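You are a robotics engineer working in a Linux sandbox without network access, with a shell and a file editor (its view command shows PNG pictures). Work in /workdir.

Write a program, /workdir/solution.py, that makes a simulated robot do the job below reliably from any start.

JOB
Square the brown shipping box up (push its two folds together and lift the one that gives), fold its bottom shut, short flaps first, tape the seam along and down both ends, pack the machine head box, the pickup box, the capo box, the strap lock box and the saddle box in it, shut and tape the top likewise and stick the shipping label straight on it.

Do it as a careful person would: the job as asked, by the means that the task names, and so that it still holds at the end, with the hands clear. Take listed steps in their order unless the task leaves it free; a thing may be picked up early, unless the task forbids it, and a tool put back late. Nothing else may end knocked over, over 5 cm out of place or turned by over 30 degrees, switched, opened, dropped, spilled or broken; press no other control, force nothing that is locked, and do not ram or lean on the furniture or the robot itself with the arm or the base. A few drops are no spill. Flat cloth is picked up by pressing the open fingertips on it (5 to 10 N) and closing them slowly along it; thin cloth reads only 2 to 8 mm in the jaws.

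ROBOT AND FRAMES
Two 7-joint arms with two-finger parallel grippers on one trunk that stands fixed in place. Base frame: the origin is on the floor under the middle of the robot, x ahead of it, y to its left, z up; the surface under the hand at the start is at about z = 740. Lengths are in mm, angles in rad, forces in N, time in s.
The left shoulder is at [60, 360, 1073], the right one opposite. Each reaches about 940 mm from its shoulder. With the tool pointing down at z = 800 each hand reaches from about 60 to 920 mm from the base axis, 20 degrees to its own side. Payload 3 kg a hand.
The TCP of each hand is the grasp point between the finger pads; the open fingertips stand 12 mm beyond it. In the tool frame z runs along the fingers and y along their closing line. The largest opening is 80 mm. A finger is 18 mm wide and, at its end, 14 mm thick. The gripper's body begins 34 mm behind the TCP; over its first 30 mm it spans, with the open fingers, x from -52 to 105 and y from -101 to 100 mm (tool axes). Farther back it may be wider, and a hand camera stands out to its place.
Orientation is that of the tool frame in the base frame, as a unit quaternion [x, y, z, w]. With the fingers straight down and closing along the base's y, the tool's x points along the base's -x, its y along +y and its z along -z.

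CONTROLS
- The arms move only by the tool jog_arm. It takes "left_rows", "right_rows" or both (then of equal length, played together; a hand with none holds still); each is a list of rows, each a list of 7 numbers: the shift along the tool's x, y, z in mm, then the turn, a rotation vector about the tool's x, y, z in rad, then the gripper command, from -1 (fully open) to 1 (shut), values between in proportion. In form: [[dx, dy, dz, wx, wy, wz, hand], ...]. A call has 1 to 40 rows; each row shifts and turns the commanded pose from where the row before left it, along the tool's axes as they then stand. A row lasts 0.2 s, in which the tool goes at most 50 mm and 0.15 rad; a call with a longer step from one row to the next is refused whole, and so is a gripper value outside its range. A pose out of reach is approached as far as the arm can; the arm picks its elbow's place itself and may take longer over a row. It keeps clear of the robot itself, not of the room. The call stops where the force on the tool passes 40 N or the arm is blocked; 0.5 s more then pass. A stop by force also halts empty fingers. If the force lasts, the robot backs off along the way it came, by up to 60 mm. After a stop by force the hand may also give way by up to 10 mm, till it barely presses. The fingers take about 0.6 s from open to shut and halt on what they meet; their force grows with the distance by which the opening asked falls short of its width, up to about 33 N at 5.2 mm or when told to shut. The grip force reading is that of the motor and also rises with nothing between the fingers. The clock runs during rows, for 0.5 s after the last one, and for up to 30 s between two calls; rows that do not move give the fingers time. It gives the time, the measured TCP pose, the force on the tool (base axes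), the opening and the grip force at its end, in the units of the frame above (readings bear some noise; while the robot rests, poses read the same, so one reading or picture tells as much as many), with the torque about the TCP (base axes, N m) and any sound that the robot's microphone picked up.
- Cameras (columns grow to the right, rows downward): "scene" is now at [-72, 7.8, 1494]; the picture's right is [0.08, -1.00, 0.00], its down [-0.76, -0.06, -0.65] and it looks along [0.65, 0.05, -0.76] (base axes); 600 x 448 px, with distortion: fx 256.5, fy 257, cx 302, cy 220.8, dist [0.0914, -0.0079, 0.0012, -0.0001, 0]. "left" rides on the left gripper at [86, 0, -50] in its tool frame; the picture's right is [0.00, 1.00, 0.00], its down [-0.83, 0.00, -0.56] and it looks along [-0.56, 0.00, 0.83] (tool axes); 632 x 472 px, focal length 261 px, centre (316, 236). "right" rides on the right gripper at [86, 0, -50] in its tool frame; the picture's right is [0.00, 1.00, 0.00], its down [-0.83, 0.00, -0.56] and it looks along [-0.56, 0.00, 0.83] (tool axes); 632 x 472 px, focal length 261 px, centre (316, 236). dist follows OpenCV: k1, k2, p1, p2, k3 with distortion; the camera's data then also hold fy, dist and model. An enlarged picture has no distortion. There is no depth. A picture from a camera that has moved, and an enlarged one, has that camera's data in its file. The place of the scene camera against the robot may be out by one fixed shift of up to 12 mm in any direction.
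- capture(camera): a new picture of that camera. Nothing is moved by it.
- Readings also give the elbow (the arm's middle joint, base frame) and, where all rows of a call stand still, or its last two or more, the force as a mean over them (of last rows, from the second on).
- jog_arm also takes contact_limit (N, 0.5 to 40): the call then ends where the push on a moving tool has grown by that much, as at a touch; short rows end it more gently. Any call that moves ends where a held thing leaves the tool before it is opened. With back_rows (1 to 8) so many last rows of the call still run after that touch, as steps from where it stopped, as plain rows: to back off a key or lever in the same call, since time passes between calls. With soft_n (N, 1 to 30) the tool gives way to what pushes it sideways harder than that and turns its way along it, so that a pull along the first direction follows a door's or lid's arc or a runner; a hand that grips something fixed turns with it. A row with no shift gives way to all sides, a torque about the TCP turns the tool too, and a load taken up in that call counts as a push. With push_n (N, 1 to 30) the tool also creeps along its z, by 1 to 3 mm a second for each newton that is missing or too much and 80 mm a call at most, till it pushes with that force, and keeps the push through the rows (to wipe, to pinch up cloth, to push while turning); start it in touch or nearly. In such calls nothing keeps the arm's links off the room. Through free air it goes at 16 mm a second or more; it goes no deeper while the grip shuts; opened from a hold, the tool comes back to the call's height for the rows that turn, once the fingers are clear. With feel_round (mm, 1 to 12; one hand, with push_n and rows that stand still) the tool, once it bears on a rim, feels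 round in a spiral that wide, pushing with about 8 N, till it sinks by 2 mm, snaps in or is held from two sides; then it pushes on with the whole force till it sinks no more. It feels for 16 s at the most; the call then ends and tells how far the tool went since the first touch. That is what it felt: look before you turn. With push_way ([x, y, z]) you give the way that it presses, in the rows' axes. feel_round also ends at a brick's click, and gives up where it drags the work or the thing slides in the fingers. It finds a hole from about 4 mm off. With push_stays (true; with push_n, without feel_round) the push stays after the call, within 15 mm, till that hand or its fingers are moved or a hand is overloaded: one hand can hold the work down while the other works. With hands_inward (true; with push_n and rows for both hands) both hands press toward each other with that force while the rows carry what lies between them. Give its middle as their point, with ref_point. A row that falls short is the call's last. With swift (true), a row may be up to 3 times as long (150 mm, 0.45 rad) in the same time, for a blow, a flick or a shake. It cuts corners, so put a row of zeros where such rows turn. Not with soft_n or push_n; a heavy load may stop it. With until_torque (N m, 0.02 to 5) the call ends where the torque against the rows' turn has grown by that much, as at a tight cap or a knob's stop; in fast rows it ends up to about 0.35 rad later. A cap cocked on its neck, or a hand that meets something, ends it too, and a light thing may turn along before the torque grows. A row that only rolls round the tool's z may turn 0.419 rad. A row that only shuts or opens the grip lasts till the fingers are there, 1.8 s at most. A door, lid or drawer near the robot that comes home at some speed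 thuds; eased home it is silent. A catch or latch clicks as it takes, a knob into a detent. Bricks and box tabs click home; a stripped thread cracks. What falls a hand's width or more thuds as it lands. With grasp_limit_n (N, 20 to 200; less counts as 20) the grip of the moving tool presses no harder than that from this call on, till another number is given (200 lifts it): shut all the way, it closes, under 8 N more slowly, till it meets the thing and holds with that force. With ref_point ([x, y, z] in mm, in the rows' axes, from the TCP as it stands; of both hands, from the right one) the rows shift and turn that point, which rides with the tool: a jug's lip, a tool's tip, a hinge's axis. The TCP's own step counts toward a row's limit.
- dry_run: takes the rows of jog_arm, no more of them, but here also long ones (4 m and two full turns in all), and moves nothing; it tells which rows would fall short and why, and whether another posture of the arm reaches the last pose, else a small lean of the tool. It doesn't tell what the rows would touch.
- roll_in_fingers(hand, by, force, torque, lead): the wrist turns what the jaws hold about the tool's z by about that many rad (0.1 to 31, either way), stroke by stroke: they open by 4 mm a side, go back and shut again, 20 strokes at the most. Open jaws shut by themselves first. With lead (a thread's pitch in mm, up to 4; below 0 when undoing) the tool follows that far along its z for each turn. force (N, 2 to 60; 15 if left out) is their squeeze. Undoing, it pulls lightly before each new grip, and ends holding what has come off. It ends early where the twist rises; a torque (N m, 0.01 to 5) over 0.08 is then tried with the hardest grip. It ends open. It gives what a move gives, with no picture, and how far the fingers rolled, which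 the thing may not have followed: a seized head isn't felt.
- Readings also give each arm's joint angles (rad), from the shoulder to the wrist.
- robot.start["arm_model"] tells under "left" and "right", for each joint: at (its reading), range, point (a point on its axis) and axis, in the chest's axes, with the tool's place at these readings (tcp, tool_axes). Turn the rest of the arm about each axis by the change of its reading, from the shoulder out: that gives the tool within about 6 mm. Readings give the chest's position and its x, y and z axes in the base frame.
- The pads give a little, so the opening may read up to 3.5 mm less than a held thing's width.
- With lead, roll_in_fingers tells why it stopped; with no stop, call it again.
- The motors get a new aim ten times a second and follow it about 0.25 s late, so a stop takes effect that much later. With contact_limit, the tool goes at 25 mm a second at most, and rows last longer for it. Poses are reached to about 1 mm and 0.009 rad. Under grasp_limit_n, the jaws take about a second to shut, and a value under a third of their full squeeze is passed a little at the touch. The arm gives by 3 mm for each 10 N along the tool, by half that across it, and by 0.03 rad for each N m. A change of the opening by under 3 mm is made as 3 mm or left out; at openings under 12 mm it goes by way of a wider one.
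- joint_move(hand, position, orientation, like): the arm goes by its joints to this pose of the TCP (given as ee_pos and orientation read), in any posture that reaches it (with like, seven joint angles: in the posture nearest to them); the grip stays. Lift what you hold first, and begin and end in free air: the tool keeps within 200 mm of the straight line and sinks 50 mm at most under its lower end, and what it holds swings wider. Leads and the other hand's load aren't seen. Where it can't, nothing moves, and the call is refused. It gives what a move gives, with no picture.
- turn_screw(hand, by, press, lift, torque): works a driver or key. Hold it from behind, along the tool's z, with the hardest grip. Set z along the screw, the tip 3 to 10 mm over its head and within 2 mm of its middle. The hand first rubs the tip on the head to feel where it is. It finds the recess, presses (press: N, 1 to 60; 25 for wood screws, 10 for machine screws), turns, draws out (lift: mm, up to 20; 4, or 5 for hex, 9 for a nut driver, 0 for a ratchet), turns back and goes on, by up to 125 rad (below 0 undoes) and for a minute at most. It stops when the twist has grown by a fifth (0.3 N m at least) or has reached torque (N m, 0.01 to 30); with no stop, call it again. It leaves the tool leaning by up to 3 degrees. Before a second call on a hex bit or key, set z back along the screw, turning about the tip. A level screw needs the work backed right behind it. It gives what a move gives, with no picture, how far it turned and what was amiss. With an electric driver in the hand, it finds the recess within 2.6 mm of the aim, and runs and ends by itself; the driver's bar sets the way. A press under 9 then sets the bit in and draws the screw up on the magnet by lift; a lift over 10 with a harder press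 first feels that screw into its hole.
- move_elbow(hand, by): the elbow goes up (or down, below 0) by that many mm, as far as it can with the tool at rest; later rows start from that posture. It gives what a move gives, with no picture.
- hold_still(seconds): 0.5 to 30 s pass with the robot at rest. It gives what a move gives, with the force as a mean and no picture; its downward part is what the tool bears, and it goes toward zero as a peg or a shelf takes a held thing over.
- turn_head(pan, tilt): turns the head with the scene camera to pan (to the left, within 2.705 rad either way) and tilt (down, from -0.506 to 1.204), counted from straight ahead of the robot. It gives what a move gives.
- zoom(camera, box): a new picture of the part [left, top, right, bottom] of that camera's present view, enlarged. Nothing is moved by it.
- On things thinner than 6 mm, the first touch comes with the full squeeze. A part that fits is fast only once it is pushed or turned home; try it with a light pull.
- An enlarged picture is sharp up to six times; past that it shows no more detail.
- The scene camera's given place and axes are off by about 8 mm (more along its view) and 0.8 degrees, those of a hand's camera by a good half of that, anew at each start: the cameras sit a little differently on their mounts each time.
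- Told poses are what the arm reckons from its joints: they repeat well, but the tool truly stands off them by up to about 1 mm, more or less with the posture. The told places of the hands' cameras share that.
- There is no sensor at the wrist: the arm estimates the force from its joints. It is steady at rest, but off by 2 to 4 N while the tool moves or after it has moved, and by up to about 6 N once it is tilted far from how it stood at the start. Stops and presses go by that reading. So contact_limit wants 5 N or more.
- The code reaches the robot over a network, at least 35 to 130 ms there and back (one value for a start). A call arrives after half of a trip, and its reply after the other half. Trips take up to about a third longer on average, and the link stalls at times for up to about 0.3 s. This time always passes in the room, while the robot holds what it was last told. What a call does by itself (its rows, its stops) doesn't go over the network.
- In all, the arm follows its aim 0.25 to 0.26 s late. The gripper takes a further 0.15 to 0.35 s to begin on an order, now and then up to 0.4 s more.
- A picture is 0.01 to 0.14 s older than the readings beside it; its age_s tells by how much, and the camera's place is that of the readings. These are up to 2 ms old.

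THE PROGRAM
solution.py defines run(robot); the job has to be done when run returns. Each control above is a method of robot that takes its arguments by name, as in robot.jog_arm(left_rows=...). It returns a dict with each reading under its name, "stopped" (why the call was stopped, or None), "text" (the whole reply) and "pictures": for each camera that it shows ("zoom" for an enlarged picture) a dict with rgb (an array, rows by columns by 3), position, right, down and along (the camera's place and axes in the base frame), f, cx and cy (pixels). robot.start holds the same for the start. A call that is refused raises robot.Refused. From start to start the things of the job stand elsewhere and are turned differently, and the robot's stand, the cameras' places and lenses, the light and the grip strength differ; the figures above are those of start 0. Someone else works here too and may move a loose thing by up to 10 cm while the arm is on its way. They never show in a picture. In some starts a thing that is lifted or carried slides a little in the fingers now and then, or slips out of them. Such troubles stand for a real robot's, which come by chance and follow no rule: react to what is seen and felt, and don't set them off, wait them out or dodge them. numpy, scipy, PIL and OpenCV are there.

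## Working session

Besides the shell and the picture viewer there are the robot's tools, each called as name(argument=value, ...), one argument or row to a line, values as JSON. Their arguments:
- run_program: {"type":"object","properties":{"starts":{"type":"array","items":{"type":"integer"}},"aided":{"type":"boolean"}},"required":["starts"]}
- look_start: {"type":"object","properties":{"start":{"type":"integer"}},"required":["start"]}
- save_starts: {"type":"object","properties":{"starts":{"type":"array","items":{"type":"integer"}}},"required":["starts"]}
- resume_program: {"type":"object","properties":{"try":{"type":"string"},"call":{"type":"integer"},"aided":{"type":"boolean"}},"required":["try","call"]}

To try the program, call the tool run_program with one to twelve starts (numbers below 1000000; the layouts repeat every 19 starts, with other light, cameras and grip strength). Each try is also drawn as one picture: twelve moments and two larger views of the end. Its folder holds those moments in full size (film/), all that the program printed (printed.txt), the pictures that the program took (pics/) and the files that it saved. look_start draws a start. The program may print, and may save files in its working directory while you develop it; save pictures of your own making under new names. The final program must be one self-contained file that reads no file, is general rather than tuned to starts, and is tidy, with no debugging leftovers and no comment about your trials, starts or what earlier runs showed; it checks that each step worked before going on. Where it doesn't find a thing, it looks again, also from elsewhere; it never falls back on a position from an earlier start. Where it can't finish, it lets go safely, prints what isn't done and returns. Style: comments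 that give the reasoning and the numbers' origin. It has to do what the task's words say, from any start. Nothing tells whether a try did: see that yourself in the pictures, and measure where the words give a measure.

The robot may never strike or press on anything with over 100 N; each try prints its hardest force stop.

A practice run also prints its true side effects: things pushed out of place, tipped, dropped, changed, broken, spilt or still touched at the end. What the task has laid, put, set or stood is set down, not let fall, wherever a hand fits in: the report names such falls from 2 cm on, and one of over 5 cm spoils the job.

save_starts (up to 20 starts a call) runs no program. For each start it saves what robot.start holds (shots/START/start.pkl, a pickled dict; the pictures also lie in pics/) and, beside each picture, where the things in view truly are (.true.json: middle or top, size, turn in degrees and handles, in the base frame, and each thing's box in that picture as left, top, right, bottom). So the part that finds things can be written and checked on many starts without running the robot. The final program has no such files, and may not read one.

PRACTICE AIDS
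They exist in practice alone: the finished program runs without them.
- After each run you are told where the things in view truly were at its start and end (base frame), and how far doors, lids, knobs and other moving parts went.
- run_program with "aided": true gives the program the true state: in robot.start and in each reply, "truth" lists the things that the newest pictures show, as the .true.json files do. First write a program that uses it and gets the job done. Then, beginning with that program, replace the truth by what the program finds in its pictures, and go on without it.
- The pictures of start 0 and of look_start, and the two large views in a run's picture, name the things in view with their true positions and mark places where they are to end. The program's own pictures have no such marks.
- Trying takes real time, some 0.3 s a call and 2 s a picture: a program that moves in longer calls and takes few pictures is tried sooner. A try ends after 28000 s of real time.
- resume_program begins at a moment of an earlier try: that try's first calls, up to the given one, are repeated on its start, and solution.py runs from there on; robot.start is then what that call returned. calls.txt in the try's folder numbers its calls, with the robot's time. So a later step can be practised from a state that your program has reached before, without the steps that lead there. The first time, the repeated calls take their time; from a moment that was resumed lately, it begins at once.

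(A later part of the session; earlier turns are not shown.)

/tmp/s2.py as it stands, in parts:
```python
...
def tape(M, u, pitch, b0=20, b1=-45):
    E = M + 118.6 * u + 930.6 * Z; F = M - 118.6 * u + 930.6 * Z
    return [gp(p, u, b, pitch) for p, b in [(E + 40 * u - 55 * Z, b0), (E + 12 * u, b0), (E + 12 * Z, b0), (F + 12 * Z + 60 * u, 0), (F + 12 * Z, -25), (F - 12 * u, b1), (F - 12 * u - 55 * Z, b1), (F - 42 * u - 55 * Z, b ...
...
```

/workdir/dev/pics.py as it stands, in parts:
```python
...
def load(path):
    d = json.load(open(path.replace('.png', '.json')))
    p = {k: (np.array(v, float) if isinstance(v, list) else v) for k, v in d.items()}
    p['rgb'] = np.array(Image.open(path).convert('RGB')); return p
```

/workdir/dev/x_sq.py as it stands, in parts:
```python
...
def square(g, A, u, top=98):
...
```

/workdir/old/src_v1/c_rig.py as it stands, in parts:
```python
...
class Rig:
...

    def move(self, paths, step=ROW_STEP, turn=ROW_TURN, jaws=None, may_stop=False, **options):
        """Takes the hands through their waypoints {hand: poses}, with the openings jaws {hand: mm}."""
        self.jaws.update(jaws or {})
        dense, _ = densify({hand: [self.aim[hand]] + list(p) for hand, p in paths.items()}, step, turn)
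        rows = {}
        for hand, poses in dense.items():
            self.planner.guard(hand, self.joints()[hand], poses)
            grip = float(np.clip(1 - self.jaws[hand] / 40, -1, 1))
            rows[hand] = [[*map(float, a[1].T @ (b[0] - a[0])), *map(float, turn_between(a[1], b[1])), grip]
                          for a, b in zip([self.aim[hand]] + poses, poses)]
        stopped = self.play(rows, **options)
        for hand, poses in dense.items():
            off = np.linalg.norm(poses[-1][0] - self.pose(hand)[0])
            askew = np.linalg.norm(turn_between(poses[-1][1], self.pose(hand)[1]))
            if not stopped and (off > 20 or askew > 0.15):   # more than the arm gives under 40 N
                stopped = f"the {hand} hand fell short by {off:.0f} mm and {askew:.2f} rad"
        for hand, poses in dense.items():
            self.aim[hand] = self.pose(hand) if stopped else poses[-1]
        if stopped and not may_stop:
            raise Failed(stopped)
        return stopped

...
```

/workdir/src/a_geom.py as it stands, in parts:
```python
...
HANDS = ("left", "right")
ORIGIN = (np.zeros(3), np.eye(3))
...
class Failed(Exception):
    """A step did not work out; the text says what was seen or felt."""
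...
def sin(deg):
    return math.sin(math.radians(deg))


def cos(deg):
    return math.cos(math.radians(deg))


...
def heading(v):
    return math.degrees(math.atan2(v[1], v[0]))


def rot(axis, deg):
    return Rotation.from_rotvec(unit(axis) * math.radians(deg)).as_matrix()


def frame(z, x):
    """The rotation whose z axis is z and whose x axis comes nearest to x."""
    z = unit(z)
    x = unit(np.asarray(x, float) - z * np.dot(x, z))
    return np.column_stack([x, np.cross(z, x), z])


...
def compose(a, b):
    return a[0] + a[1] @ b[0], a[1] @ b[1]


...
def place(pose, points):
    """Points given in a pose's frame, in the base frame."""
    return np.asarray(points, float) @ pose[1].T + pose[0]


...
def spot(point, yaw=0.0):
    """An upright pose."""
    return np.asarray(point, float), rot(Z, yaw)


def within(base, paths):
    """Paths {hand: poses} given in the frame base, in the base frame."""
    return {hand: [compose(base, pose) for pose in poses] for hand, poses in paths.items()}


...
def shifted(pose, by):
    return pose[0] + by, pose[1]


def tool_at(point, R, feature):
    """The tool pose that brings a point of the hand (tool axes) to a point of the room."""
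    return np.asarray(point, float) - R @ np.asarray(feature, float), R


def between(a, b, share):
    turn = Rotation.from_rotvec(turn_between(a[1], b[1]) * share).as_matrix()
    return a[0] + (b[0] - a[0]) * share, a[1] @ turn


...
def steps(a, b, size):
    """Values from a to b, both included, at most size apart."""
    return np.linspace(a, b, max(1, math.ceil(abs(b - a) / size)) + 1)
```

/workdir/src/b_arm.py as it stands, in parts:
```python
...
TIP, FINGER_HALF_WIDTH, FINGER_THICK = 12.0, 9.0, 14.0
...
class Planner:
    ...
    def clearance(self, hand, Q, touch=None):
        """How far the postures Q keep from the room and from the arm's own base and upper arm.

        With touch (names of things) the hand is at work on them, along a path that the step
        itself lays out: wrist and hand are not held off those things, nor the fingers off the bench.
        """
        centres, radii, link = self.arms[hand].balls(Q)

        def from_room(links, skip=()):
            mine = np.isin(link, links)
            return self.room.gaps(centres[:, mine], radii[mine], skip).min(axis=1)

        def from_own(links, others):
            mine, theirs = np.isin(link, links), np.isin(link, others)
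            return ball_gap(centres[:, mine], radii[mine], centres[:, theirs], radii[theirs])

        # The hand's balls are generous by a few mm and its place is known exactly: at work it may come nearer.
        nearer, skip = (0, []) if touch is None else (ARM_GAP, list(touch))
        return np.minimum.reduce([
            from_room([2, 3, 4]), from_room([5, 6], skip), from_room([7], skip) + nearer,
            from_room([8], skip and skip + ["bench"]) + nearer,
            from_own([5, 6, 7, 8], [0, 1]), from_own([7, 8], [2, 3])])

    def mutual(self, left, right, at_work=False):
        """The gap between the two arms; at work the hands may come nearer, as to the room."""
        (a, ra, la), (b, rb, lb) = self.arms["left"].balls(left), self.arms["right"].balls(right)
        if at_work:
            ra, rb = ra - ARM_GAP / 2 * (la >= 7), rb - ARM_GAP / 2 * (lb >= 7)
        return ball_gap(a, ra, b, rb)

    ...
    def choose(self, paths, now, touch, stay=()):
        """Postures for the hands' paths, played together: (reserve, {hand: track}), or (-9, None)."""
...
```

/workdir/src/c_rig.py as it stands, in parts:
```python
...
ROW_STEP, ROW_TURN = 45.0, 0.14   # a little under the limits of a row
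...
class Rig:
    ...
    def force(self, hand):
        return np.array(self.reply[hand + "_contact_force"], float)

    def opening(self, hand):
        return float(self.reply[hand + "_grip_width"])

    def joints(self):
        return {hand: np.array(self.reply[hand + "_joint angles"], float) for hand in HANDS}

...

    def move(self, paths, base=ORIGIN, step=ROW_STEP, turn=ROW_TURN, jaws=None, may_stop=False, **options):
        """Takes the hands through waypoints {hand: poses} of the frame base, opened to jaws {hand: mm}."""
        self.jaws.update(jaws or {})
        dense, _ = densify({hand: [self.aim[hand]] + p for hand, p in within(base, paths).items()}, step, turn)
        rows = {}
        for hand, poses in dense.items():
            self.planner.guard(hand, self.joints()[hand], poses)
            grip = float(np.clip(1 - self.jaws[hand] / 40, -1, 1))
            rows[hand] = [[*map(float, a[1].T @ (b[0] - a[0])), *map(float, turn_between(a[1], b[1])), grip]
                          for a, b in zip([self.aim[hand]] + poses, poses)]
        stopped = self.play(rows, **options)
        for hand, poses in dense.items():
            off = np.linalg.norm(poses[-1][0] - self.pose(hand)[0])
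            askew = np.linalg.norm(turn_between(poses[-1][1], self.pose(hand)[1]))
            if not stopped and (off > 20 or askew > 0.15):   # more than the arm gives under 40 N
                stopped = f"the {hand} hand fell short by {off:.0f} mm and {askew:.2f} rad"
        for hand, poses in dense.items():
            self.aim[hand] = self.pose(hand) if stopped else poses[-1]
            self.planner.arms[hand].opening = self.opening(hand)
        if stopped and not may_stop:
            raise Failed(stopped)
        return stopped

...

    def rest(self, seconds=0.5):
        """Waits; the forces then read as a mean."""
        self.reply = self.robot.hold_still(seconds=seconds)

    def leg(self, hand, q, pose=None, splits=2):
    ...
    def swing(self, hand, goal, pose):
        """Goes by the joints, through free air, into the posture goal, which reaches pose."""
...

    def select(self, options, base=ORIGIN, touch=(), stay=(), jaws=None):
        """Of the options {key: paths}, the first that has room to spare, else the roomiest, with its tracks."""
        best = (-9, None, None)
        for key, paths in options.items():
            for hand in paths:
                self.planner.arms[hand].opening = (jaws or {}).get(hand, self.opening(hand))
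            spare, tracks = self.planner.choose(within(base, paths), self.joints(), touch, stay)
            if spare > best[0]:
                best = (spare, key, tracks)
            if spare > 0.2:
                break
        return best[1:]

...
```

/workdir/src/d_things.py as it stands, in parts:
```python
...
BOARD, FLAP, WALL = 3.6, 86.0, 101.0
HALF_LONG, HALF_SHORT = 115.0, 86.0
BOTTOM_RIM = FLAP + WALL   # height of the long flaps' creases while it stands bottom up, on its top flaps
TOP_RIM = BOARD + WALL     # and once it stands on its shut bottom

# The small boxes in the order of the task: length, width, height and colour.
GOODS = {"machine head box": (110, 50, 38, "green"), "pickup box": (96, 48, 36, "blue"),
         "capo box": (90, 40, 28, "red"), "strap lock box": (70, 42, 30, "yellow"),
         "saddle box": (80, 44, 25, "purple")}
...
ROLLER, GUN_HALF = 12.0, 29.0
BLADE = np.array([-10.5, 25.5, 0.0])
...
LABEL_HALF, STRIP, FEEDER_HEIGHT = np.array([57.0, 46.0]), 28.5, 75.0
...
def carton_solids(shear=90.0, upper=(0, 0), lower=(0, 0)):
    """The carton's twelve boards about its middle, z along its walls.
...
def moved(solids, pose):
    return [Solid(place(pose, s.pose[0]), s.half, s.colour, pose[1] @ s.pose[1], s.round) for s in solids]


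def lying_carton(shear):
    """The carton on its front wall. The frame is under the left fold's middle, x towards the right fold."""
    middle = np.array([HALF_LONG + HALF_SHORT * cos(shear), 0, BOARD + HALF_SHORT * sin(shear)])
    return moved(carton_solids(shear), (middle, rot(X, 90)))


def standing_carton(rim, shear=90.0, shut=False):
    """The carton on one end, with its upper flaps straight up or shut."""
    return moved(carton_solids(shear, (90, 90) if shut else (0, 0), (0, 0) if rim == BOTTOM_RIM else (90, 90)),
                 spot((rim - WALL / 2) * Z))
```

View /tmp/m.png

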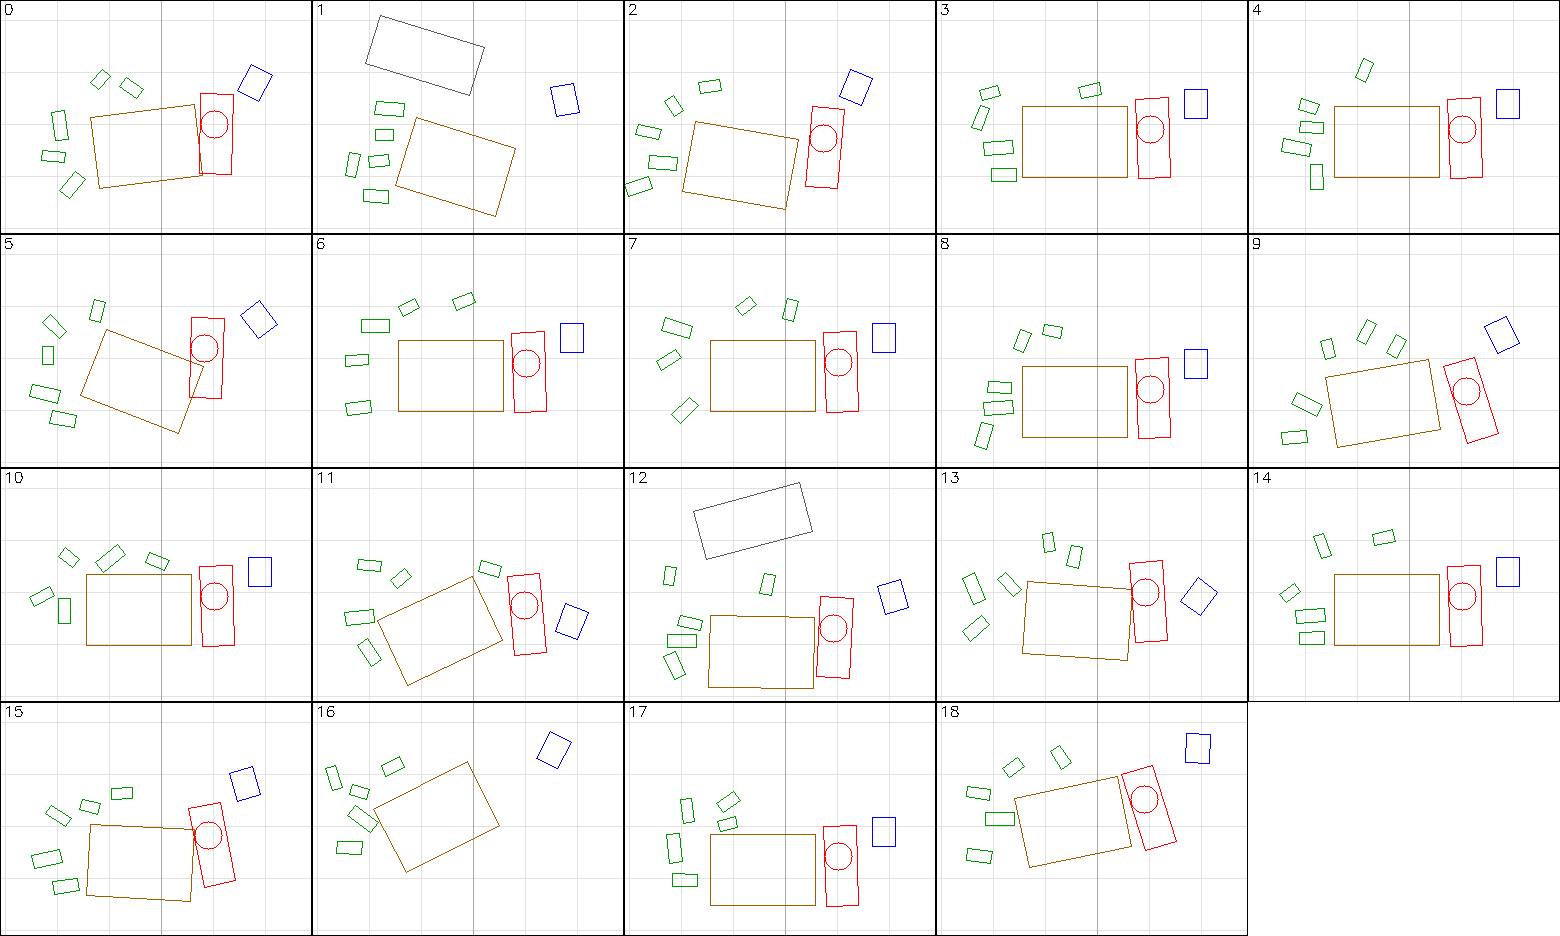

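```bash
cd /workdir; ls runs | tail -3; d=runs/050_start6; ls $d $d/pics | head -30; f=$(ls $d/pics/*zoom*.json | head -1); cat $f; echo; cat $(ls $d/pics/*left*.json | head -1); echo; python3 - <<'E'
import pickle
s=pickle.load(open('/workdir/shots/6/start.pkl','rb'))
print([k for k in s])
for c,p in s['pictures'].items(): print(c,{k:(v if k!='rgb' else v.shape) for k,v in p.items()})
from PIL import Image; import glob
print(Image.open(glob.glob('/workdir/runs/050_start6/pics/*zoom*.png')[0]).size)
E
cat dev/ortho.py
```

```text
048_start6
049_start6
050_start6
runs/050_start6:
calls.txt
film
film.png
pics
printed.txt
solution.py

runs/050_start6/pics:
357_zoom.json
357_zoom.png
369_left.json
369_left.png
373_left.json
373_left.png
374_zoom.json
374_zoom.png
377_left.json
377_left.png
378_zoom.json
378_zoom.png
381_left.json
381_left.png
382_zoom.json
382_zoom.png
385_left.json
385_left.png
386_zoom.json
386_zoom.png
389_left.json
{"position": [600.0, -130.0, 1001.2], "right": [0.0012, 0.5976, -0.8018], "down": [0.9682, 0.1999, 0.1505], "along": [0.2502, -0.7765, -0.5783], "f": 820.9, "cx": 690.5, "cy": 66.1, "age_s": 0.1}
{"position": [577.8, 287.4, 1041.5], "right": [0.0019, 0.4341, -0.9009], "down": [0.9788, -0.1853, -0.0872], "along": [-0.2047, -0.8816, -0.4252], "f": 260.9, "cx": 316.0, "cy": 236.0, "age_s": 0.1}
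['stopped', 'text', 'clock', 'left_ee_pos', 'left_orientation', 'left_contact_force', 'left_torque', 'left_grip_width', 'left_finger_force', 'left_joint angles', 'left_elbow', 'right_ee_pos', 'right_orientation', 'right_contact_force', 'right_torque', 'right_grip_width', 'right_finger_force', 'right_joint angles', 'right_elbow', 'chest position', 'chest axes', 'head pan, tilt', 'pictures', 'arm_model']
scene {'position': array([ -69. ,   10.2, 1498.6]), 'right': array([ 0.1065, -0.9943,  0.    ]), 'down': array([-0.7215, -0.0773, -0.688 ]), 'along': array([ 0.6841,  0.0733, -0.7257]), 'f': 217.7, 'cx': 302.0, 'cy': 220.8, 'fy': 218.1, 'dist': array([ 0.0914, -0.0079,  0.0012, -0.0001,  0.    ]), 'model': 'radial', 'age_s': 0.105, 'rgb': (448, 600, 3)}
right {'position': array([ 442.1,  -86.9, 1048.9]), 'right': array([ 2.1e-03,  1.0e+00, -2.0e-04]), 'down': array([ 0.8274, -0.0016,  0.5616]), 'along': array([ 0.5616, -0.0013, -0.8274]), 'f': 260.9, 'cx': 316.0, 'cy': 236.0, 'age_s': 0.103, 'rgb': (472, 632, 3)}
left {'position': array([ 310.4,  383.7, 1090.7]), 'right': array([3.3e-03, 1.0e+00, 7.0e-04]), 'down': array([ 0.827 , -0.0032,  0.5622]), 'along': array([ 0.5622, -0.0012, -0.827 ]), 'f': 260.9, 'cx': 316.0, 'cy': 236.0, 'age_s': 0.112, 'rgb': (472, 632, 3)}
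(632, 472)
import sys, pickle; sys.path.insert(0,'/workdir/dev')
from base import *
def ortho(pic, x0, x1, y0, y1, res, z=740.):
    xs = np.arange(x1, x0, -res); ys = np.arange(y1, y0, -res)
    X, Y = np.meshgrid(xs, ys, indexing='ij')
    P = np.stack([X.ravel(), Y.ravel(), np.full(X.size, z)], 1)
    uv = project(pic, P).astype(np.float32)
    uv[(P - pic['position']) @ pic['along'] < 10] = -10
    uv = uv.reshape(*X.shape, 2)
    return cv2.remap(pic['rgb'], uv[..., 0] - .5, uv[..., 1] - .5, cv2.INTER_LINEAR)
if __name__ == '__main__':
    ims = []
    for s in range(19):
        d = pickle.load(open(f'/workdir/shots/{s}/start.pkl', 'rb'))
        im = ortho(d['pictures']['scene'], 150, 1150, -600, 800, 4).copy()
        for x in range(200, 1150, 200): cv2.line(im, (0, (1150-x)//4), (350, (1150-x)//4), (255,255,0), 1)
        for y in range(-400, 800, 200): cv2.line(im, ((800-y)//4, 0), ((800-y)//4, 250), (255,255,0) if y else (255,0,0), 1)
        cv2.putText(im, str(s), (3, 20), 0, .7, (255,255,255), 2); ims.append(im)
        print(s, d['left_ee_pos'], d['right_ee_pos'], d['head pan, tilt'], d['pictures']['scene']['position'], d['pictures']['scene']['f'], d['pictures']['left']['f'], d['pictures']['right']['f'], d['pictures']['left']['rgb'].shape)
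    ims.append(ims[0]*0)
    Image.fromarray(np.vstack([np.hstack(ims[i*5:i*5+5]) for i in range(4)])).save('/tmp/a.png')
```

```bash
cd /workdir; python3 dev/ortho.py | cut -c1-150 | head -19
```

```text
0 [392.9, 355.3, 1061.9] [481.5, -59.7, 1042.0] [0.084, 0.86] [ -72.     7.8 1494. ] 256.5 260.9 260.9 (472, 632, 3)
1 [392.6, 392.5, 1006.4] [649.3, 22.6, 1020.5] [0.056, 0.906] [ -75.     4.9 1489.9] 256.5 260.9 260.9 (472, 632, 3)
2 [332.6, 475.6, 1088.6] [484.6, 17.9, 982.7] [0.239, 0.846] [ -73.3   22.1 1495.4] 211.2 260.9 260.9 (472, 632, 3)
3 [452.5, 387.3, 1017.2] [536.1, -38.2, 1026.4] [0.03, 0.859] [ -71.7    2.9 1494.1] 288.1 260.9 260.9 (472, 632, 3)
4 [513.9, 444.1, 1016.3] [483.4, -42.8, 1036.6] [-0.01, 0.899] [ -74.4   -0.9 1490.6] 226.8 260.9 260.9 (472, 632, 3)
5 [474.8, 435.6, 1044.5] [568.0, -23.6, 1048.4] [0.075, 0.859] [ -71.8    7.  1494.2] 216.3 260.9 260.9 (472, 632, 3)
6 [396.6, 384.2, 1040.0] [527.7, -87.1, 998.4] [0.106, 0.812] [ -69.    10.2 1498.6] 217.7 260.9 260.9 (472, 632, 3)
7 [399.7, 391.9, 1028.1] [678.7, -19.8, 984.1] [0.063, 0.843] [ -70.6    5.8 1495.7] 287.7 260.9 260.9 (472, 632, 3)
8 [350.7, 396.3, 1080.9] [545.2, 20.6, 991.2] [0.063, 0.916] [ -75.8    5.5 1489. ] 240.4 260.9 260.9 (472, 632, 3)
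9 [386.3, 405.1, 997.7] [532.6, -33.7, 1040.0] [0.119, 0.888] [ -74.2   10.7 1491.6] 215.7 260.9 260.9 (472, 632, 3)
10 [488.5, 416.7, 1051.1] [501.7, -107.2, 993.7] [0.023, 0.812] [ -68.4    2.3 1498.7] 223.5 260.9 260.9 (472, 632, 3)
11 [383.8, 407.9, 1052.0] [409.3, -33.3, 1084.8] [0.019, 0.904] [ -74.8    1.6 1490.1] 213.9 260.9 260.9 (472, 632, 3)
12 [405.9, 402.0, 1067.1] [658.9, -0.3, 1060.4] [0.089, 0.888] [ -74.1    8.1 1491.4] 245.8 260.9 260.9 (472, 632, 3)
13 [513.5, 380.3, 983.4] [484.6, -14.4, 1030.3] [0.035, 0.838] [ -70.3    3.3 1496.1] 277.3 260.9 260.9 (472, 632, 3)
14 [412.6, 360.2, 1001.6] [601.6, -25.2, 1055.6] [0.021, 0.846] [ -70.7    2.  1495.5] 224.0 260.9 260.9 (472, 632, 3)
15 [369.4, 419.9, 1005.6] [631.7, 11.6, 1088.2] [0.066, 0.862] [ -72.     6.2 1493.9] 222.7 260.9 260.9 (472, 632, 3)
16 [485.0, 440.1, 1039.9] [568.4, 28.9, 1085.8] [0.126, 0.77] [ -66.6   12.3 1502.7] 282.4 260.9 260.9 (472, 632, 3)
17 [397.6, 393.5, 1027.5] [483.7, -38.9, 982.7] [0.176, 0.71] [ -64.    17.8 1508.6] 232.7 260.9 260.9 (472, 632, 3)
18 [428.3, 344.7, 1080.1] [481.6, -60.5, 993.8] [0.131, 0.78] [ -67.3   12.8 1501.6] 245.1 260.9 260.9 (472, 632, 3)
```

View /tmp/a.png

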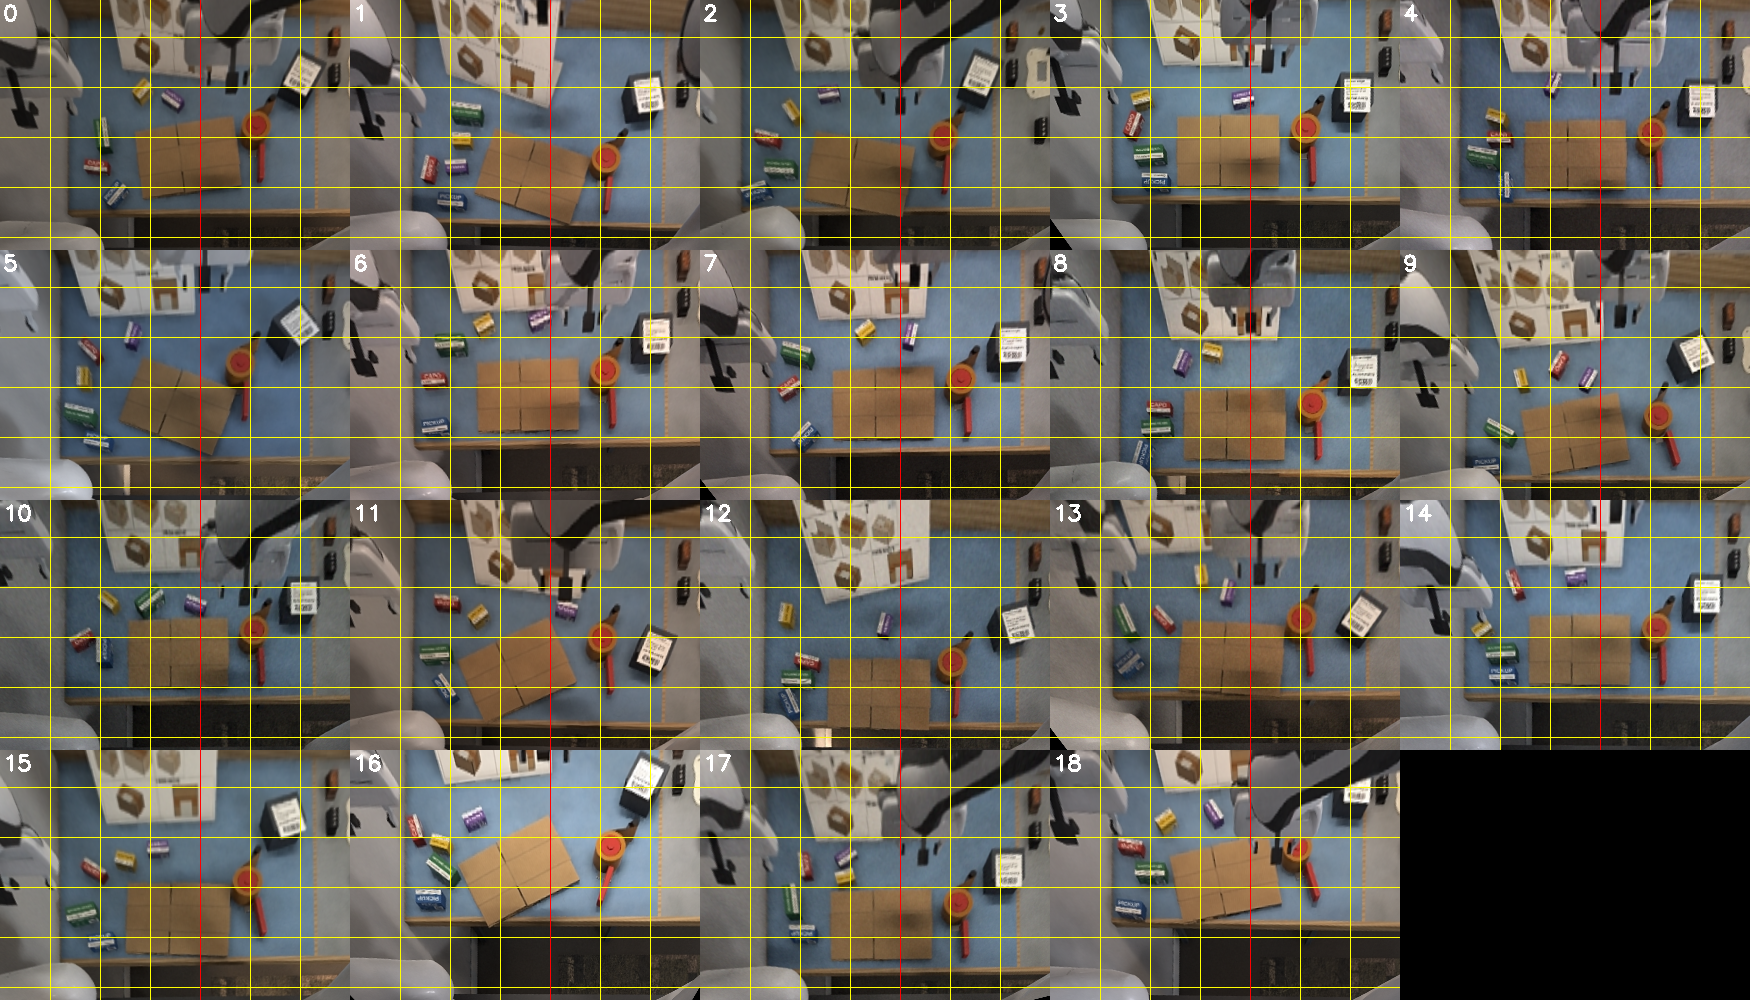

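```bash
cd /workdir
python3 - <<'E'
import re
p='/workdir/src/a_geom.py'; s=open(p).read()
s=s.replace('''def within(base, paths):
    """Paths {hand: poses} given in the frame base, in the base frame."""
    return {hand: [compose(base, pose) for pose in poses] for hand, poses in paths.items()}
''','''def within(base, phases):
    """A plan given in the frame base, in the base frame. A plan is a list of phases {hand: poses}."""
    return [{hand: [compose(base, pose) for pose in poses] for hand, poses in phase.items()} for phase in phases]


def chain(phases):
    """A plan as one path for each hand of its first phase; a hand waits through phases without it."""
    paths = {hand: [] for hand in phases[0]}
    for phase in phases:
        for hand, poses in paths.items():
            poses += phase.get(hand) or poses[-1:] * len(next(iter(phase.values())))
    return paths
''')
s=s.replace('''def rot(axis, deg):''','''def slope(deg):
    """The direction that rises by deg from x."""
    return np.array([cos(deg), 0.0, sin(deg)])


def rot(axis, deg):''')
open(p,'w').write(s)

p='/workdir/src/b_arm.py'; s=open(p).read()
s=s.replace('''from_room([8], skip and skip + ["bench"]) + nearer,''','''from_room([8], skip if touch is None else skip + ["bench"]) + nearer,''')
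open(p,'w').write(s)

p='/workdir/src/c_rig.py'; s=open(p).read()
s=s.replace('''    def move(self, paths, base=ORIGIN, step=ROW_STEP, turn=ROW_TURN, jaws=None, may_stop=False, **options):
        """Takes the hands through waypoints {hand: poses} of the frame base, opened to jaws {hand: mm}."""''','''    def move(self, paths, step=ROW_STEP, turn=ROW_TURN, jaws=None, may_stop=False, **options):
        """Takes the hands through waypoints {hand: poses}, opened to jaws {hand: mm}."""''')
s=s.replace('for hand, p in within(base, paths).items()}, step, turn)','for hand, p in paths.items()}, step, turn)')
i=s.index('    def select(')
s=s[:i]+'''    def select(self, plans, touch=(), stay=(), jaws=None):
        """Of the plans {key: phases}, the first that has room to spare, else the roomiest, with its tracks."""
        best = (-9, None, None)
        for key, phases in plans.items():
            for hand in HANDS:
                self.planner.arms[hand].opening = (jaws or {}).get(hand, self.opening(hand))
            spare, tracks = self.planner.choose(chain(phases), self.joints(), touch, stay)
            if spare > best[0]:
                best = (spare, key, tracks)
            if spare > 0.2:
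                break
        for hand in HANDS:
            self.planner.arms[hand].opening = self.opening(hand)
        return best[1:]

    def ready(self, plans, touch=(), stay=(), jaws=None):
        """Brings the hands to the start of the best plan, in postures that serve for all the rest of it.

        Hands in stay keep their posture; jaws are the openings that the plans begin with. Returns the key.
        """
        key, tracks = self.select(plans, touch, stay, jaws)
        if tracks is None:
            raise Failed("no posture of the arms serves for the move")
        first, now = plans[key][0], self.joints()
        hands = [hand for hand in HANDS if hand in first and hand not in stay]
        if (self.planner.mutual(tracks["left"][:1], now["right"][None])
                < self.planner.mutual(now["left"][None], tracks["right"][:1])):
            hands.reverse()   # the arm whose goal is not in the other's way goes first
        for hand in hands:
            self.swing(hand, tracks[hand][0], first[hand][0])
        change = {hand: width for hand, width in (jaws or {}).items()
                  if hand in hands and abs(width - self.jaws[hand]) > 1}
        if change:
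            self.grip(change)
        return key
'''
s=s.replace('''    def rest(self, seconds=0.5):
        """Waits; the forces then read as a mean."""
        self.reply = self.robot.hold_still(seconds=seconds)
''','''    def take(self, widths, squeeze=200):
        """Shuts the hands on things {hand: width}; tells whether each holds something that wide."""
        self.grip({hand: 0 for hand in widths}, grasp_limit_n=squeeze)
        return all(self.holds(hand, width) for hand, width in widths.items())

    def holds(self, hand, width):
        # The pads give by up to 3.5 mm; empty jaws read nothing.
        return max(width - 5, 0.6) < self.opening(hand) < width + 4

    def press(self, hand, way, force, most):
        """Edges a hand along a way until it pushes with that force; returns how far it went.

        The force is estimated from the joints and is only steady at rest, with an offset that depends
        on the last move. So it is read between steps, against its value after the first of them.
        """
        start, gone, idle = self.aim[hand], 1.5, None
        while gone <= most:
            self.move({hand: [shifted(start, gone * way)] * 2})
            idle = self.force(hand) if idle is None else idle
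            missing = force - (idle - self.force(hand)) @ way
            if missing < 0.1 * force:
                return gone
            gone += float(np.clip(0.35 * missing, 1.5, 3.0))   # the arm gives by 0.3 mm or more for each N
        raise Failed(f"the {hand} hand met nothing to press on")
''')
open(p,'w').write(s)

p='/workdir/src/d_things.py'; s=open(p).read()
s=s.replace('''def lying_carton(shear):
    """The carton on its front wall. The frame is under the left fold's middle, x towards the right fold."""''','''def lying_carton(shear, far=(0, 0)):
    """The carton on a long wall. The frame is under the left fold's middle, x towards the right fold."""''')
s=s.replace("return moved(carton_solids(shear), (middle, rot(X, 90)))","return moved(carton_solids(shear, lower=far), (middle, rot(X, 90)))")
s=s.replace('''def standing_carton(rim, shear=90.0, shut=False):
    """The carton on one end, with its upper flaps straight up or shut."""
    return moved(carton_solids(shear, (90, 90) if shut else (0, 0), (0, 0) if rim == BOTTOM_RIM else (90, 90)),
                 spot((rim - WALL / 2) * Z))''','''def standing_carton(rim, shear=90.0, upper=(0, 0)):
    """The carton on one end: on its open top flaps, or on its shut bottom."""
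    return moved(carton_solids(shear, upper, (0, 0) if rim == BOTTOM_RIM else SHUT), spot((rim - WALL / 2) * Z))''')
s=s.replace('''TOP_RIM = BOARD + WALL     # and once it stands on its shut bottom
''','''TOP_RIM = BOARD + WALL     # and once it stands on its shut bottom
SHUT = (90, 90)            # fold angles of the short and the long flaps
CARTON, TAPE_GUN, SHIPPING_LABEL = "carton", "tape gun", "label"
''')
open(p,'w').write(s)
E
cat > src/f_moves.py <<'E'


# ---------------------------------------------------------------- the hands' paths
# Each function gives a plan in the frame of the thing that is worked on. Its first phase is where
# the hands wait in free air while the thing is looked at once more.

TIP_EDGE = np.array([-FINGER_HALF_WIDTH, 0, TIP])   # the fingertips' edge on the side away from the camera
END, SIDE = HALF_LONG + BOARD, HALF_SHORT + BOARD    # the outer faces of the carton's walls


def both(pairs):
    return {"left": [pair[0] for pair in pairs], "right": [pair[1] for pair in pairs]}


def squaring(offset):
    """Pushes the flat carton's folds together and lifts the right one; offset is along the folds.

    The left fingers lean outwards so that their fold cannot climb, the right ones inwards so that
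    theirs does. The pushes are overlaps: the arms give, and 15 mm in all make the 17 N that open it.
    """
    def pair(shear, left_push, right_push, up=0.0):
        lean = np.interp(shear, [40, 90], [10, 40])
        # As the left wall rises it meets the corners of the left hand's block, and the carton shifts.
        gap = max(0, BOARD * sin(shear - 6) - 0.5,
                  *((x * sin(shear) - z * cos(shear) + BOARD) / sin(shear) for x, z in ((36.8, 61), (32.9, 98))))
        fold = (np.array([gap + 2 * HALF_LONG - right_push, offset, BOARD + up]) + 2 * HALF_SHORT * slope(shear)
                + BOARD * max(sin(lean), cos(shear - 90 - lean)) * slope(lean))
        return (tool_at((left_push, offset, 3.4 + up), frame(-slope(96), -X), TIP_EDGE),
                tool_at(fold, frame(-slope(90 + lean), slope(lean)), TIP_EDGE - 7 * Z))

    start = [(2, -2), (2, 0), (2, 2), (2, 4), (3, 4), (4, 4), (5, 4), (6, 4), (6, 6), (6, 8), (6, 9), (6, 9)]
    rise = [(a, np.interp(a, [6, 20, 45], [9, 3, 1.5])) for a in [*range(8, 20, 2), *range(20, 102, 3)]]
    back = [pair(a, 0, np.interp(a, [35, 45, 101], [-8, 0, 1])) for a in range(96, 34, -5)]
    return [both([pair(2, -6, -6, 110)]), both([pair(2, -6, -6, 45)]), both([pair(2, -6, -6)]),
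            both([pair(a, push, push) for a, push in start + rise]),
            both(back + [(shifted(back[-1][0], 120 * Z), shifted(back[-1][1], 60 * Z + 20 * X))])]


def standing_up(shear, rim, goal, pitch, yaw, side):
    """Takes the lying carton by its upper long flap and stands it on its far end, in the frame goal.

    The hand is pitched where its body, 100 to either side, would otherwise meet the bench.
    """
    high = BOARD + 2 * HALF_SHORT * sin(shear)
    start = np.array([HALF_LONG + 2 * HALF_SHORT * cos(shear), -WALL / 2, high])
    end = place(goal, [HALF_SHORT * cos(shear), HALF_SHORT * sin(shear), rim + 0.5])
    # 20 mm deep on the flap, and towards the carton's centre of mass.
    grip = (np.array([-58 * cos(shear), 20 - FLAP, BOARD / 2]), rot(Z, yaw) @ frame(Y, side * X))

    def held(crease, angle, share=0.0):
        return compose((crease, rot(Z, share * heading(goal[1][:, 0])) @ rot(X, -angle)), grip)

    turned = []
    for angle in steps(pitch, 90, 12):
        share = (angle - pitch) / (90 - pitch)
        crease = start + (end - start) * share
        crease[2] = rim * sin(angle) + high * cos(angle) + 10   # the lowest edge just clears the bench
        turned.append(held(crease, angle, share))
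    grasp, stood = held(start - 0.6 * pitch * Z, pitch), held(end, 90, 1)
    before = shifted(grasp, -55 * rot(Z, yaw) @ Y)
    return [{"right": poses} for poses in ([before], [grasp], turned, [stood], [shifted(stood, 70 * Z)])]


def overbending(shear, beyond, goal, sides):
    """Holds the standing carton by both short flaps, racks it past square and sets it down square.

    The creases spring back by about half of what they were bent, so only that makes them rest square.
    """
    def pair(pose, angle, up):
        along = rot(Z, angle) @ X
        return [compose(pose, (end * (HALF_LONG * X + BOARD / 2 * np.cross(along, Z))
                               + (BOTTOM_RIM - BOARD + FLAP - 22 + up) * Z, frame(-Z, end * side * along)))
                for end, side in zip((-1, 1), sides)]

    there = (goal[0], np.eye(3))
    racked = [pair(there, angle, 6) for angle in steps(shear, beyond, 20)]
    racked += [pair(between(there, goal, share), beyond + (90 - beyond) * share, 6) for share in steps(0, 1, 0.25)]
    return [both([pair(ORIGIN, shear, 90)]), both([pair(ORIGIN, shear, 0)]), both([pair(ORIGIN, shear, 6)] + racked),
            both([pair(goal, 90, 0)]), both([pair(goal, 90, 70)])]


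def on_flap(crease, out, angle, along, off=BOARD):
    """A point of a flap folded in by angle: along from its crease, and off its inner face."""
    return crease + along * (cos(angle) * Z - sin(angle) * out) + off * (cos(angle) * out + sin(angle) * Z)


def end_grip(rim, angle, side, back=0.0):
    """The right hand on the end of the near long flap, its fingers along the crease."""
    crease = np.array([HALF_LONG - 13, -HALF_SHORT, rim])
    way = on_flap(0, -Y, angle, 1, 0)
    R = frame(-cos(15) * X - sin(15) * way, side * way)
    return on_flap(crease, -Y, angle, 55, BOARD / 2) - back * R[:, 2], R


def folding_short(rim, side):
    """Folds both short flaps, then the near long one over them.

    The carton is too light to stand against a crease, so one hand always holds it: the left grips its
    flap while the right folds the other, whose body then stands before the long flaps' ends as a stop.
    """
    left_crease, right_crease = (np.array([end * HALF_LONG, 0, rim - BOARD]) for end in (-1, 1))
    # At this lean the left hand fits between the upright long flaps and leaves the near one room to fold.
    leaning = frame(-sin(24) * Y - cos(24) * Z, -Y)

    def left(x, height):
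        return tool_at((x, 4, rim + height), leaning, TIP_EDGE)

    def hook(angle):   # with the inner face of one open finger
        x, _, z = on_flap(left_crease, -X, angle, 72)
        return left(x + 40, z - rim)

    def push(angle, off=BOARD):   # at most 32 in from the crease, or the hand's body meets the long flaps
        R = frame(-slope(20), side * Z)
        point = on_flap(right_crease, X, angle, min(65, 32 / max(sin(angle), 0.1)), off)
        return tool_at(point, R, [-side * FINGER_HALF_WIDTH * np.sign(angle - 20.1), 0, TIP])

    over = -HALF_LONG - BOARD / 2
    return [{"left": [left(over, 150)], "right": [push(0, 60)]},
            {"left": [left(over, 52)], "right": [push(0, 12)]},
            {"right": [push(angle) for angle in steps(0, 92, 6)]},
            {"left": [hook(angle) for angle in steps(0, 48, 8)] + [left(-2, 20), left(0, -3)]},
            {"right": [shifted(push(92), 12 * Z), shifted(push(92), 30 * Z + 75 * X), end_grip(rim, 0, side, 55)]},
            {"right": [end_grip(rim, 0, side)]},
            {"right": [end_grip(rim, angle, side) for angle in steps(0, 58, 8)]},
            {"left": [left(0, 140)]}]


def holder(rim, x, lean, height, y=0.0):
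    """The left hand's open fingers on the two long flaps, beside the tape's way."""
    return tool_at((x, y, rim + BOARD + height), frame(-slope(90 + lean), -X), TIP_EDGE * [-np.sign(lean), 1, 1])


def folding_long(rim, side):
    """Hooks the far long flap while the right hand holds the near one, then takes over both.

    The hook starts near the holding hand, where it twists the carton least, and slides to the
    end where the taping finishes, so that its camera hangs beyond the flaps.
    """
    def hook(angle, off=BOARD, up=0.0):
        _, y, z = on_flap(np.array([0, HALF_SHORT, rim]), Y, angle, 70, off)
        return holder(rim, np.interp(angle, [15, 43], [20, -60]), 30, z - rim - BOARD + up, y - 40)

    return [{"left": [hook(0, 22, 50)], "right": [end_grip(rim, 58, side)]}, {"left": [hook(0, 22)]},
            {"left": [hook(angle) for angle in steps(0, 43, 8)] + [holder(rim, -60, 30, 26)]},
            {"right": [end_grip(rim, 58, side, 55)]},
            {"left": [holder(rim, -60, 30, 4)]}]


def changing_hold(rim):
    """The left hand makes way for the tape gun and holds again behind it."""
    return ([holder(rim, -60, 30, 40), holder(rim, -40, 30, 70, 200), holder(rim, 70, 6, 70, 230)],
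            [holder(rim, 70, 6, 30), holder(rim, 70, 6, 5)])


# The hand on the gun's handle. The pads alone cannot bear the gun's nose; at this pitch the handle's
# end comes to lie under the hand's block.
GUN_GRIP = (np.array([-188.5, 33.0, -4.0]), rot(Y, -26) @ frame(-Z, X))
GUN_BALLS = ((0, 0, 0, 30), (-105.5, 59, 0, 62), (-46, 25, 0, 38), (-236, 33, 0, 20), (-281, 33, 0, 20))
HANDLE_WIDTH = 22.0


def taping(rim, grip, first=0.0, top=0.0, last=0.0):
    """Runs the gun up the carton's right end, along the seam and down its left end, and cuts the tape.

    first, top and last are how far the roller is aimed into those faces. It goes round the edges
    with a few mm to spare, as it would jam on the boards' steps. rake is the nose's lead over the handle.
    """
    high = rim + BOARD

    def gun(roller, rake):
        return compose((np.asarray(roller, float), rot(Y, rake) @ np.column_stack([-Z, X, -Y])), grip)

    def edge(end, angle, out, rake):
        return gun(np.array([end * END, 0, high]) + (ROLLER + out) * slope(angle), rake)

    def wall(end, down, out, rake):
        return gun((end * (END + ROLLER + out), 0, high - down), rake)

    def seam(x, out, rake):
        return gun((x, 0, high + ROLLER + out), rake)

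    def cut(rake, out):
        R = rot(Y, rake) @ np.column_stack([-Z, X, -Y])
        return gun(np.array([-END - out, 0, high - 43]) - R @ BLADE, rake)

    aside, again = changing_hold(rim)
    return [{"left": [holder(rim, -60, 30, 0)], "right": [wall(1, 62, 40, 20)]},
            {"right": [wall(1, 62, 6, 20)]},
            {"right": [wall(1, 5, -first, 20), edge(1, 20, 4 - first, 17), edge(1, 45, 2, 12), edge(1, 70, 4, 8),
                       edge(1, 90, 4, 5), seam(END - 12, 4, -3)]},
            {"right": [seam(END - 30, -top, -10), seam(END - 65, -top, -12)]},
            {"left": aside},
            {"right": [seam(0, -top, -20), seam(15 - END, -top, -35)]},
            {"left": again},
            {"right": [seam(4 - END, -top, -40), edge(-1, 110, 0, -42), edge(-1, 135, 2, -45), edge(-1, 160, 2, -48),
                       wall(-1, 9, 3, -50)]},
            {"right": [wall(-1, 68, -last, -50)]},
            {"right": [cut(rake, -3) for rake in (-42, -35)]},
            {"right": [cut(-35, 50)]},
            {"left": [holder(rim, 70, 6, 80)]}]


def tumbling(lying):
    """Clamps the shut carton's end walls between the fingertips and lays it on its far side.

    lying is where the clamp comes to be, across the seam. The fingertips only have friction
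    while they stand square on the walls, so the hands roll about their own axes.
    """
    near, high = 40.0, BOTTOM_RIM - WALL / 2

    def pair(angle, gap, up):
        centre = np.array([0, -near + (lying + near) * angle / 90,
                           (SIDE + near) * sin(angle) + high * cos(angle) + up])
        return [tool_at(centre + end * (END + gap) * X, rot(X, -angle) @ frame(-end * X, -Y), TIP * Z)
                for end in (-1, 1)]

    return [both([pair(0, 30, 30)]), both([pair(0, 8, 0)]), both([pair(0, -5, 0)]),
            both([pair(angle, -5, 9) for angle in steps(0, 90, 8)]), both([pair(90, -5, -1)]),
            both([pair(90, 12, -1), pair(90, 30, 40)])]


GRIP_DEPTH = 4.0   # of the TCP under a small box's top; a shallow grip keeps the hand high in the carton


def picking(name, hand, side):
    grasp = ((GOODS[name][2] - GRIP_DEPTH) * Z, frame(-Z, side * X))
    return [{hand: [shifted(grasp, up * Z)]} for up in (120, 35, 0, 150)]


def stowing(name, hand, side, end, floor):
    """Lowers a small box into the carton: onto the pile in the middle, or towards one end (end = +-1).

    The hand only fits in with its body along the seam, and then has about 13 mm of play that way.
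    So it leans to set a box down off the middle, and shoves it to the end with a finger's back.
    """
    _, width, height, _ = GOODS[name]

    def at(x, lean, z):
        return np.array([x, -29 * side, z]), frame(-slope(90 + lean), side * Y)

    lean, x = 17 * end, 20 * end
    down = floor + (height - GRIP_DEPTH) * cos(lean) + width / 2 * abs(sin(lean))
    above = TOP_RIM + FLAP + height + 20
    phases = [[at(x, lean, above)], [at(x, lean, down + 15)], [at(x, lean, down - 6)]]
    if end:
        over, low = floor + height + TIP + 22, floor + TIP + 12
        phases += [[at(x, lean, over), at(0, 0, over), at(-14 * end, -8 * end, over)], [at(-14 * end, -8 * end, low)],
                   [at(0, 0, low), at(7 * end, 0, low)], [at(0, 0, low), at(0, 0, above)]]
    else:
        phases += [[at(0, 0, above)]]
    return [{hand: poses} for poses in phases]


def fingertips(point, pitch, way=X, side=1):
    """The hand pointing along way, pitched down, with its fingers one over the other."""
    return tool_at(point, frame(cos(pitch) * way - sin(pitch) * Z, side * np.cross(Z, way)), TIP * Z)


def peeling(side):
    """Pinches the label's free end and peels it up and forward off the feeder.

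    At 60 degrees the hand's body clears the bench. The jaws shut where the end comes to be
    as it bends up about the feeder's edge.
    """
    edge = (STRIP - LABEL_HALF[0]) * X
    under, pinch = fingertips(edge - 14 * X, 60, side=side), fingertips(edge + 13 * slope(120), 60, side=side)
    off = [fingertips(edge + peeled * X + (peeled + 14) * slope(180 - angle), 60, side=side)
           for peeled, angle in ((5, 55), (30, 55), (60, 60), (90, 60))]
    return [{"right": poses} for poses in ([shifted(under, 70 * Z - 40 * X)], [shifted(under, -40 * X), under],
                                           [pinch], off + [shifted(off[-1], 60 * Z)])]


def laying(way, side):
    """Sets the hanging label's far edge on the carton and lowers it strip by strip, drawing back along -way."""
    top = (TOP_RIM + BOARD + 0.4) * Z

    def held(angles, pitch, up=0.0):
        bend = top + LABEL_HALF[0] * way + up * Z - sum(STRIP * (cos(a) * way - sin(a) * Z) for a in angles)
        return fingertips(bend - 13 * (cos(pitch) * way - sin(pitch) * Z), pitch, way, side)

    hanging = (56, 59, 60)
    laid = [held(hanging, 50), held((52, 42, 30), 55), held((45, 25, 0), 60), held((30, 0, 0), 62), held((14, 0, 0), 65)]
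    away = [shifted(laid[-1], by) for by in (-8 * way - 3 * Z, -35 * way + 3 * Z, -45 * way + 70 * Z)]
    return [{"right": poses} for poses in ([held(hanging, 50, 70)], [held(hanging, 50, 8)], laid, away)]


def dabbing(way, side):
    """Presses each strip of the label down with the open fingertips."""
    def at(strip, up):
        return tool_at(strip * STRIP * way + (TOP_RIM + BOARD + up) * Z, frame(-Z, side * way), TIP * Z)

    dabs = [at(strip, up) for strip in (1.5, 0.5, -0.5, -1.5) for up in (8, -3, -3, 8)]
    return [{"right": [at(1.5, 70)]}, {"right": dabs[:1]}, {"right": dabs}, {"right": [at(-1.5, 70)]}]
E
```

```text
(no output)
```

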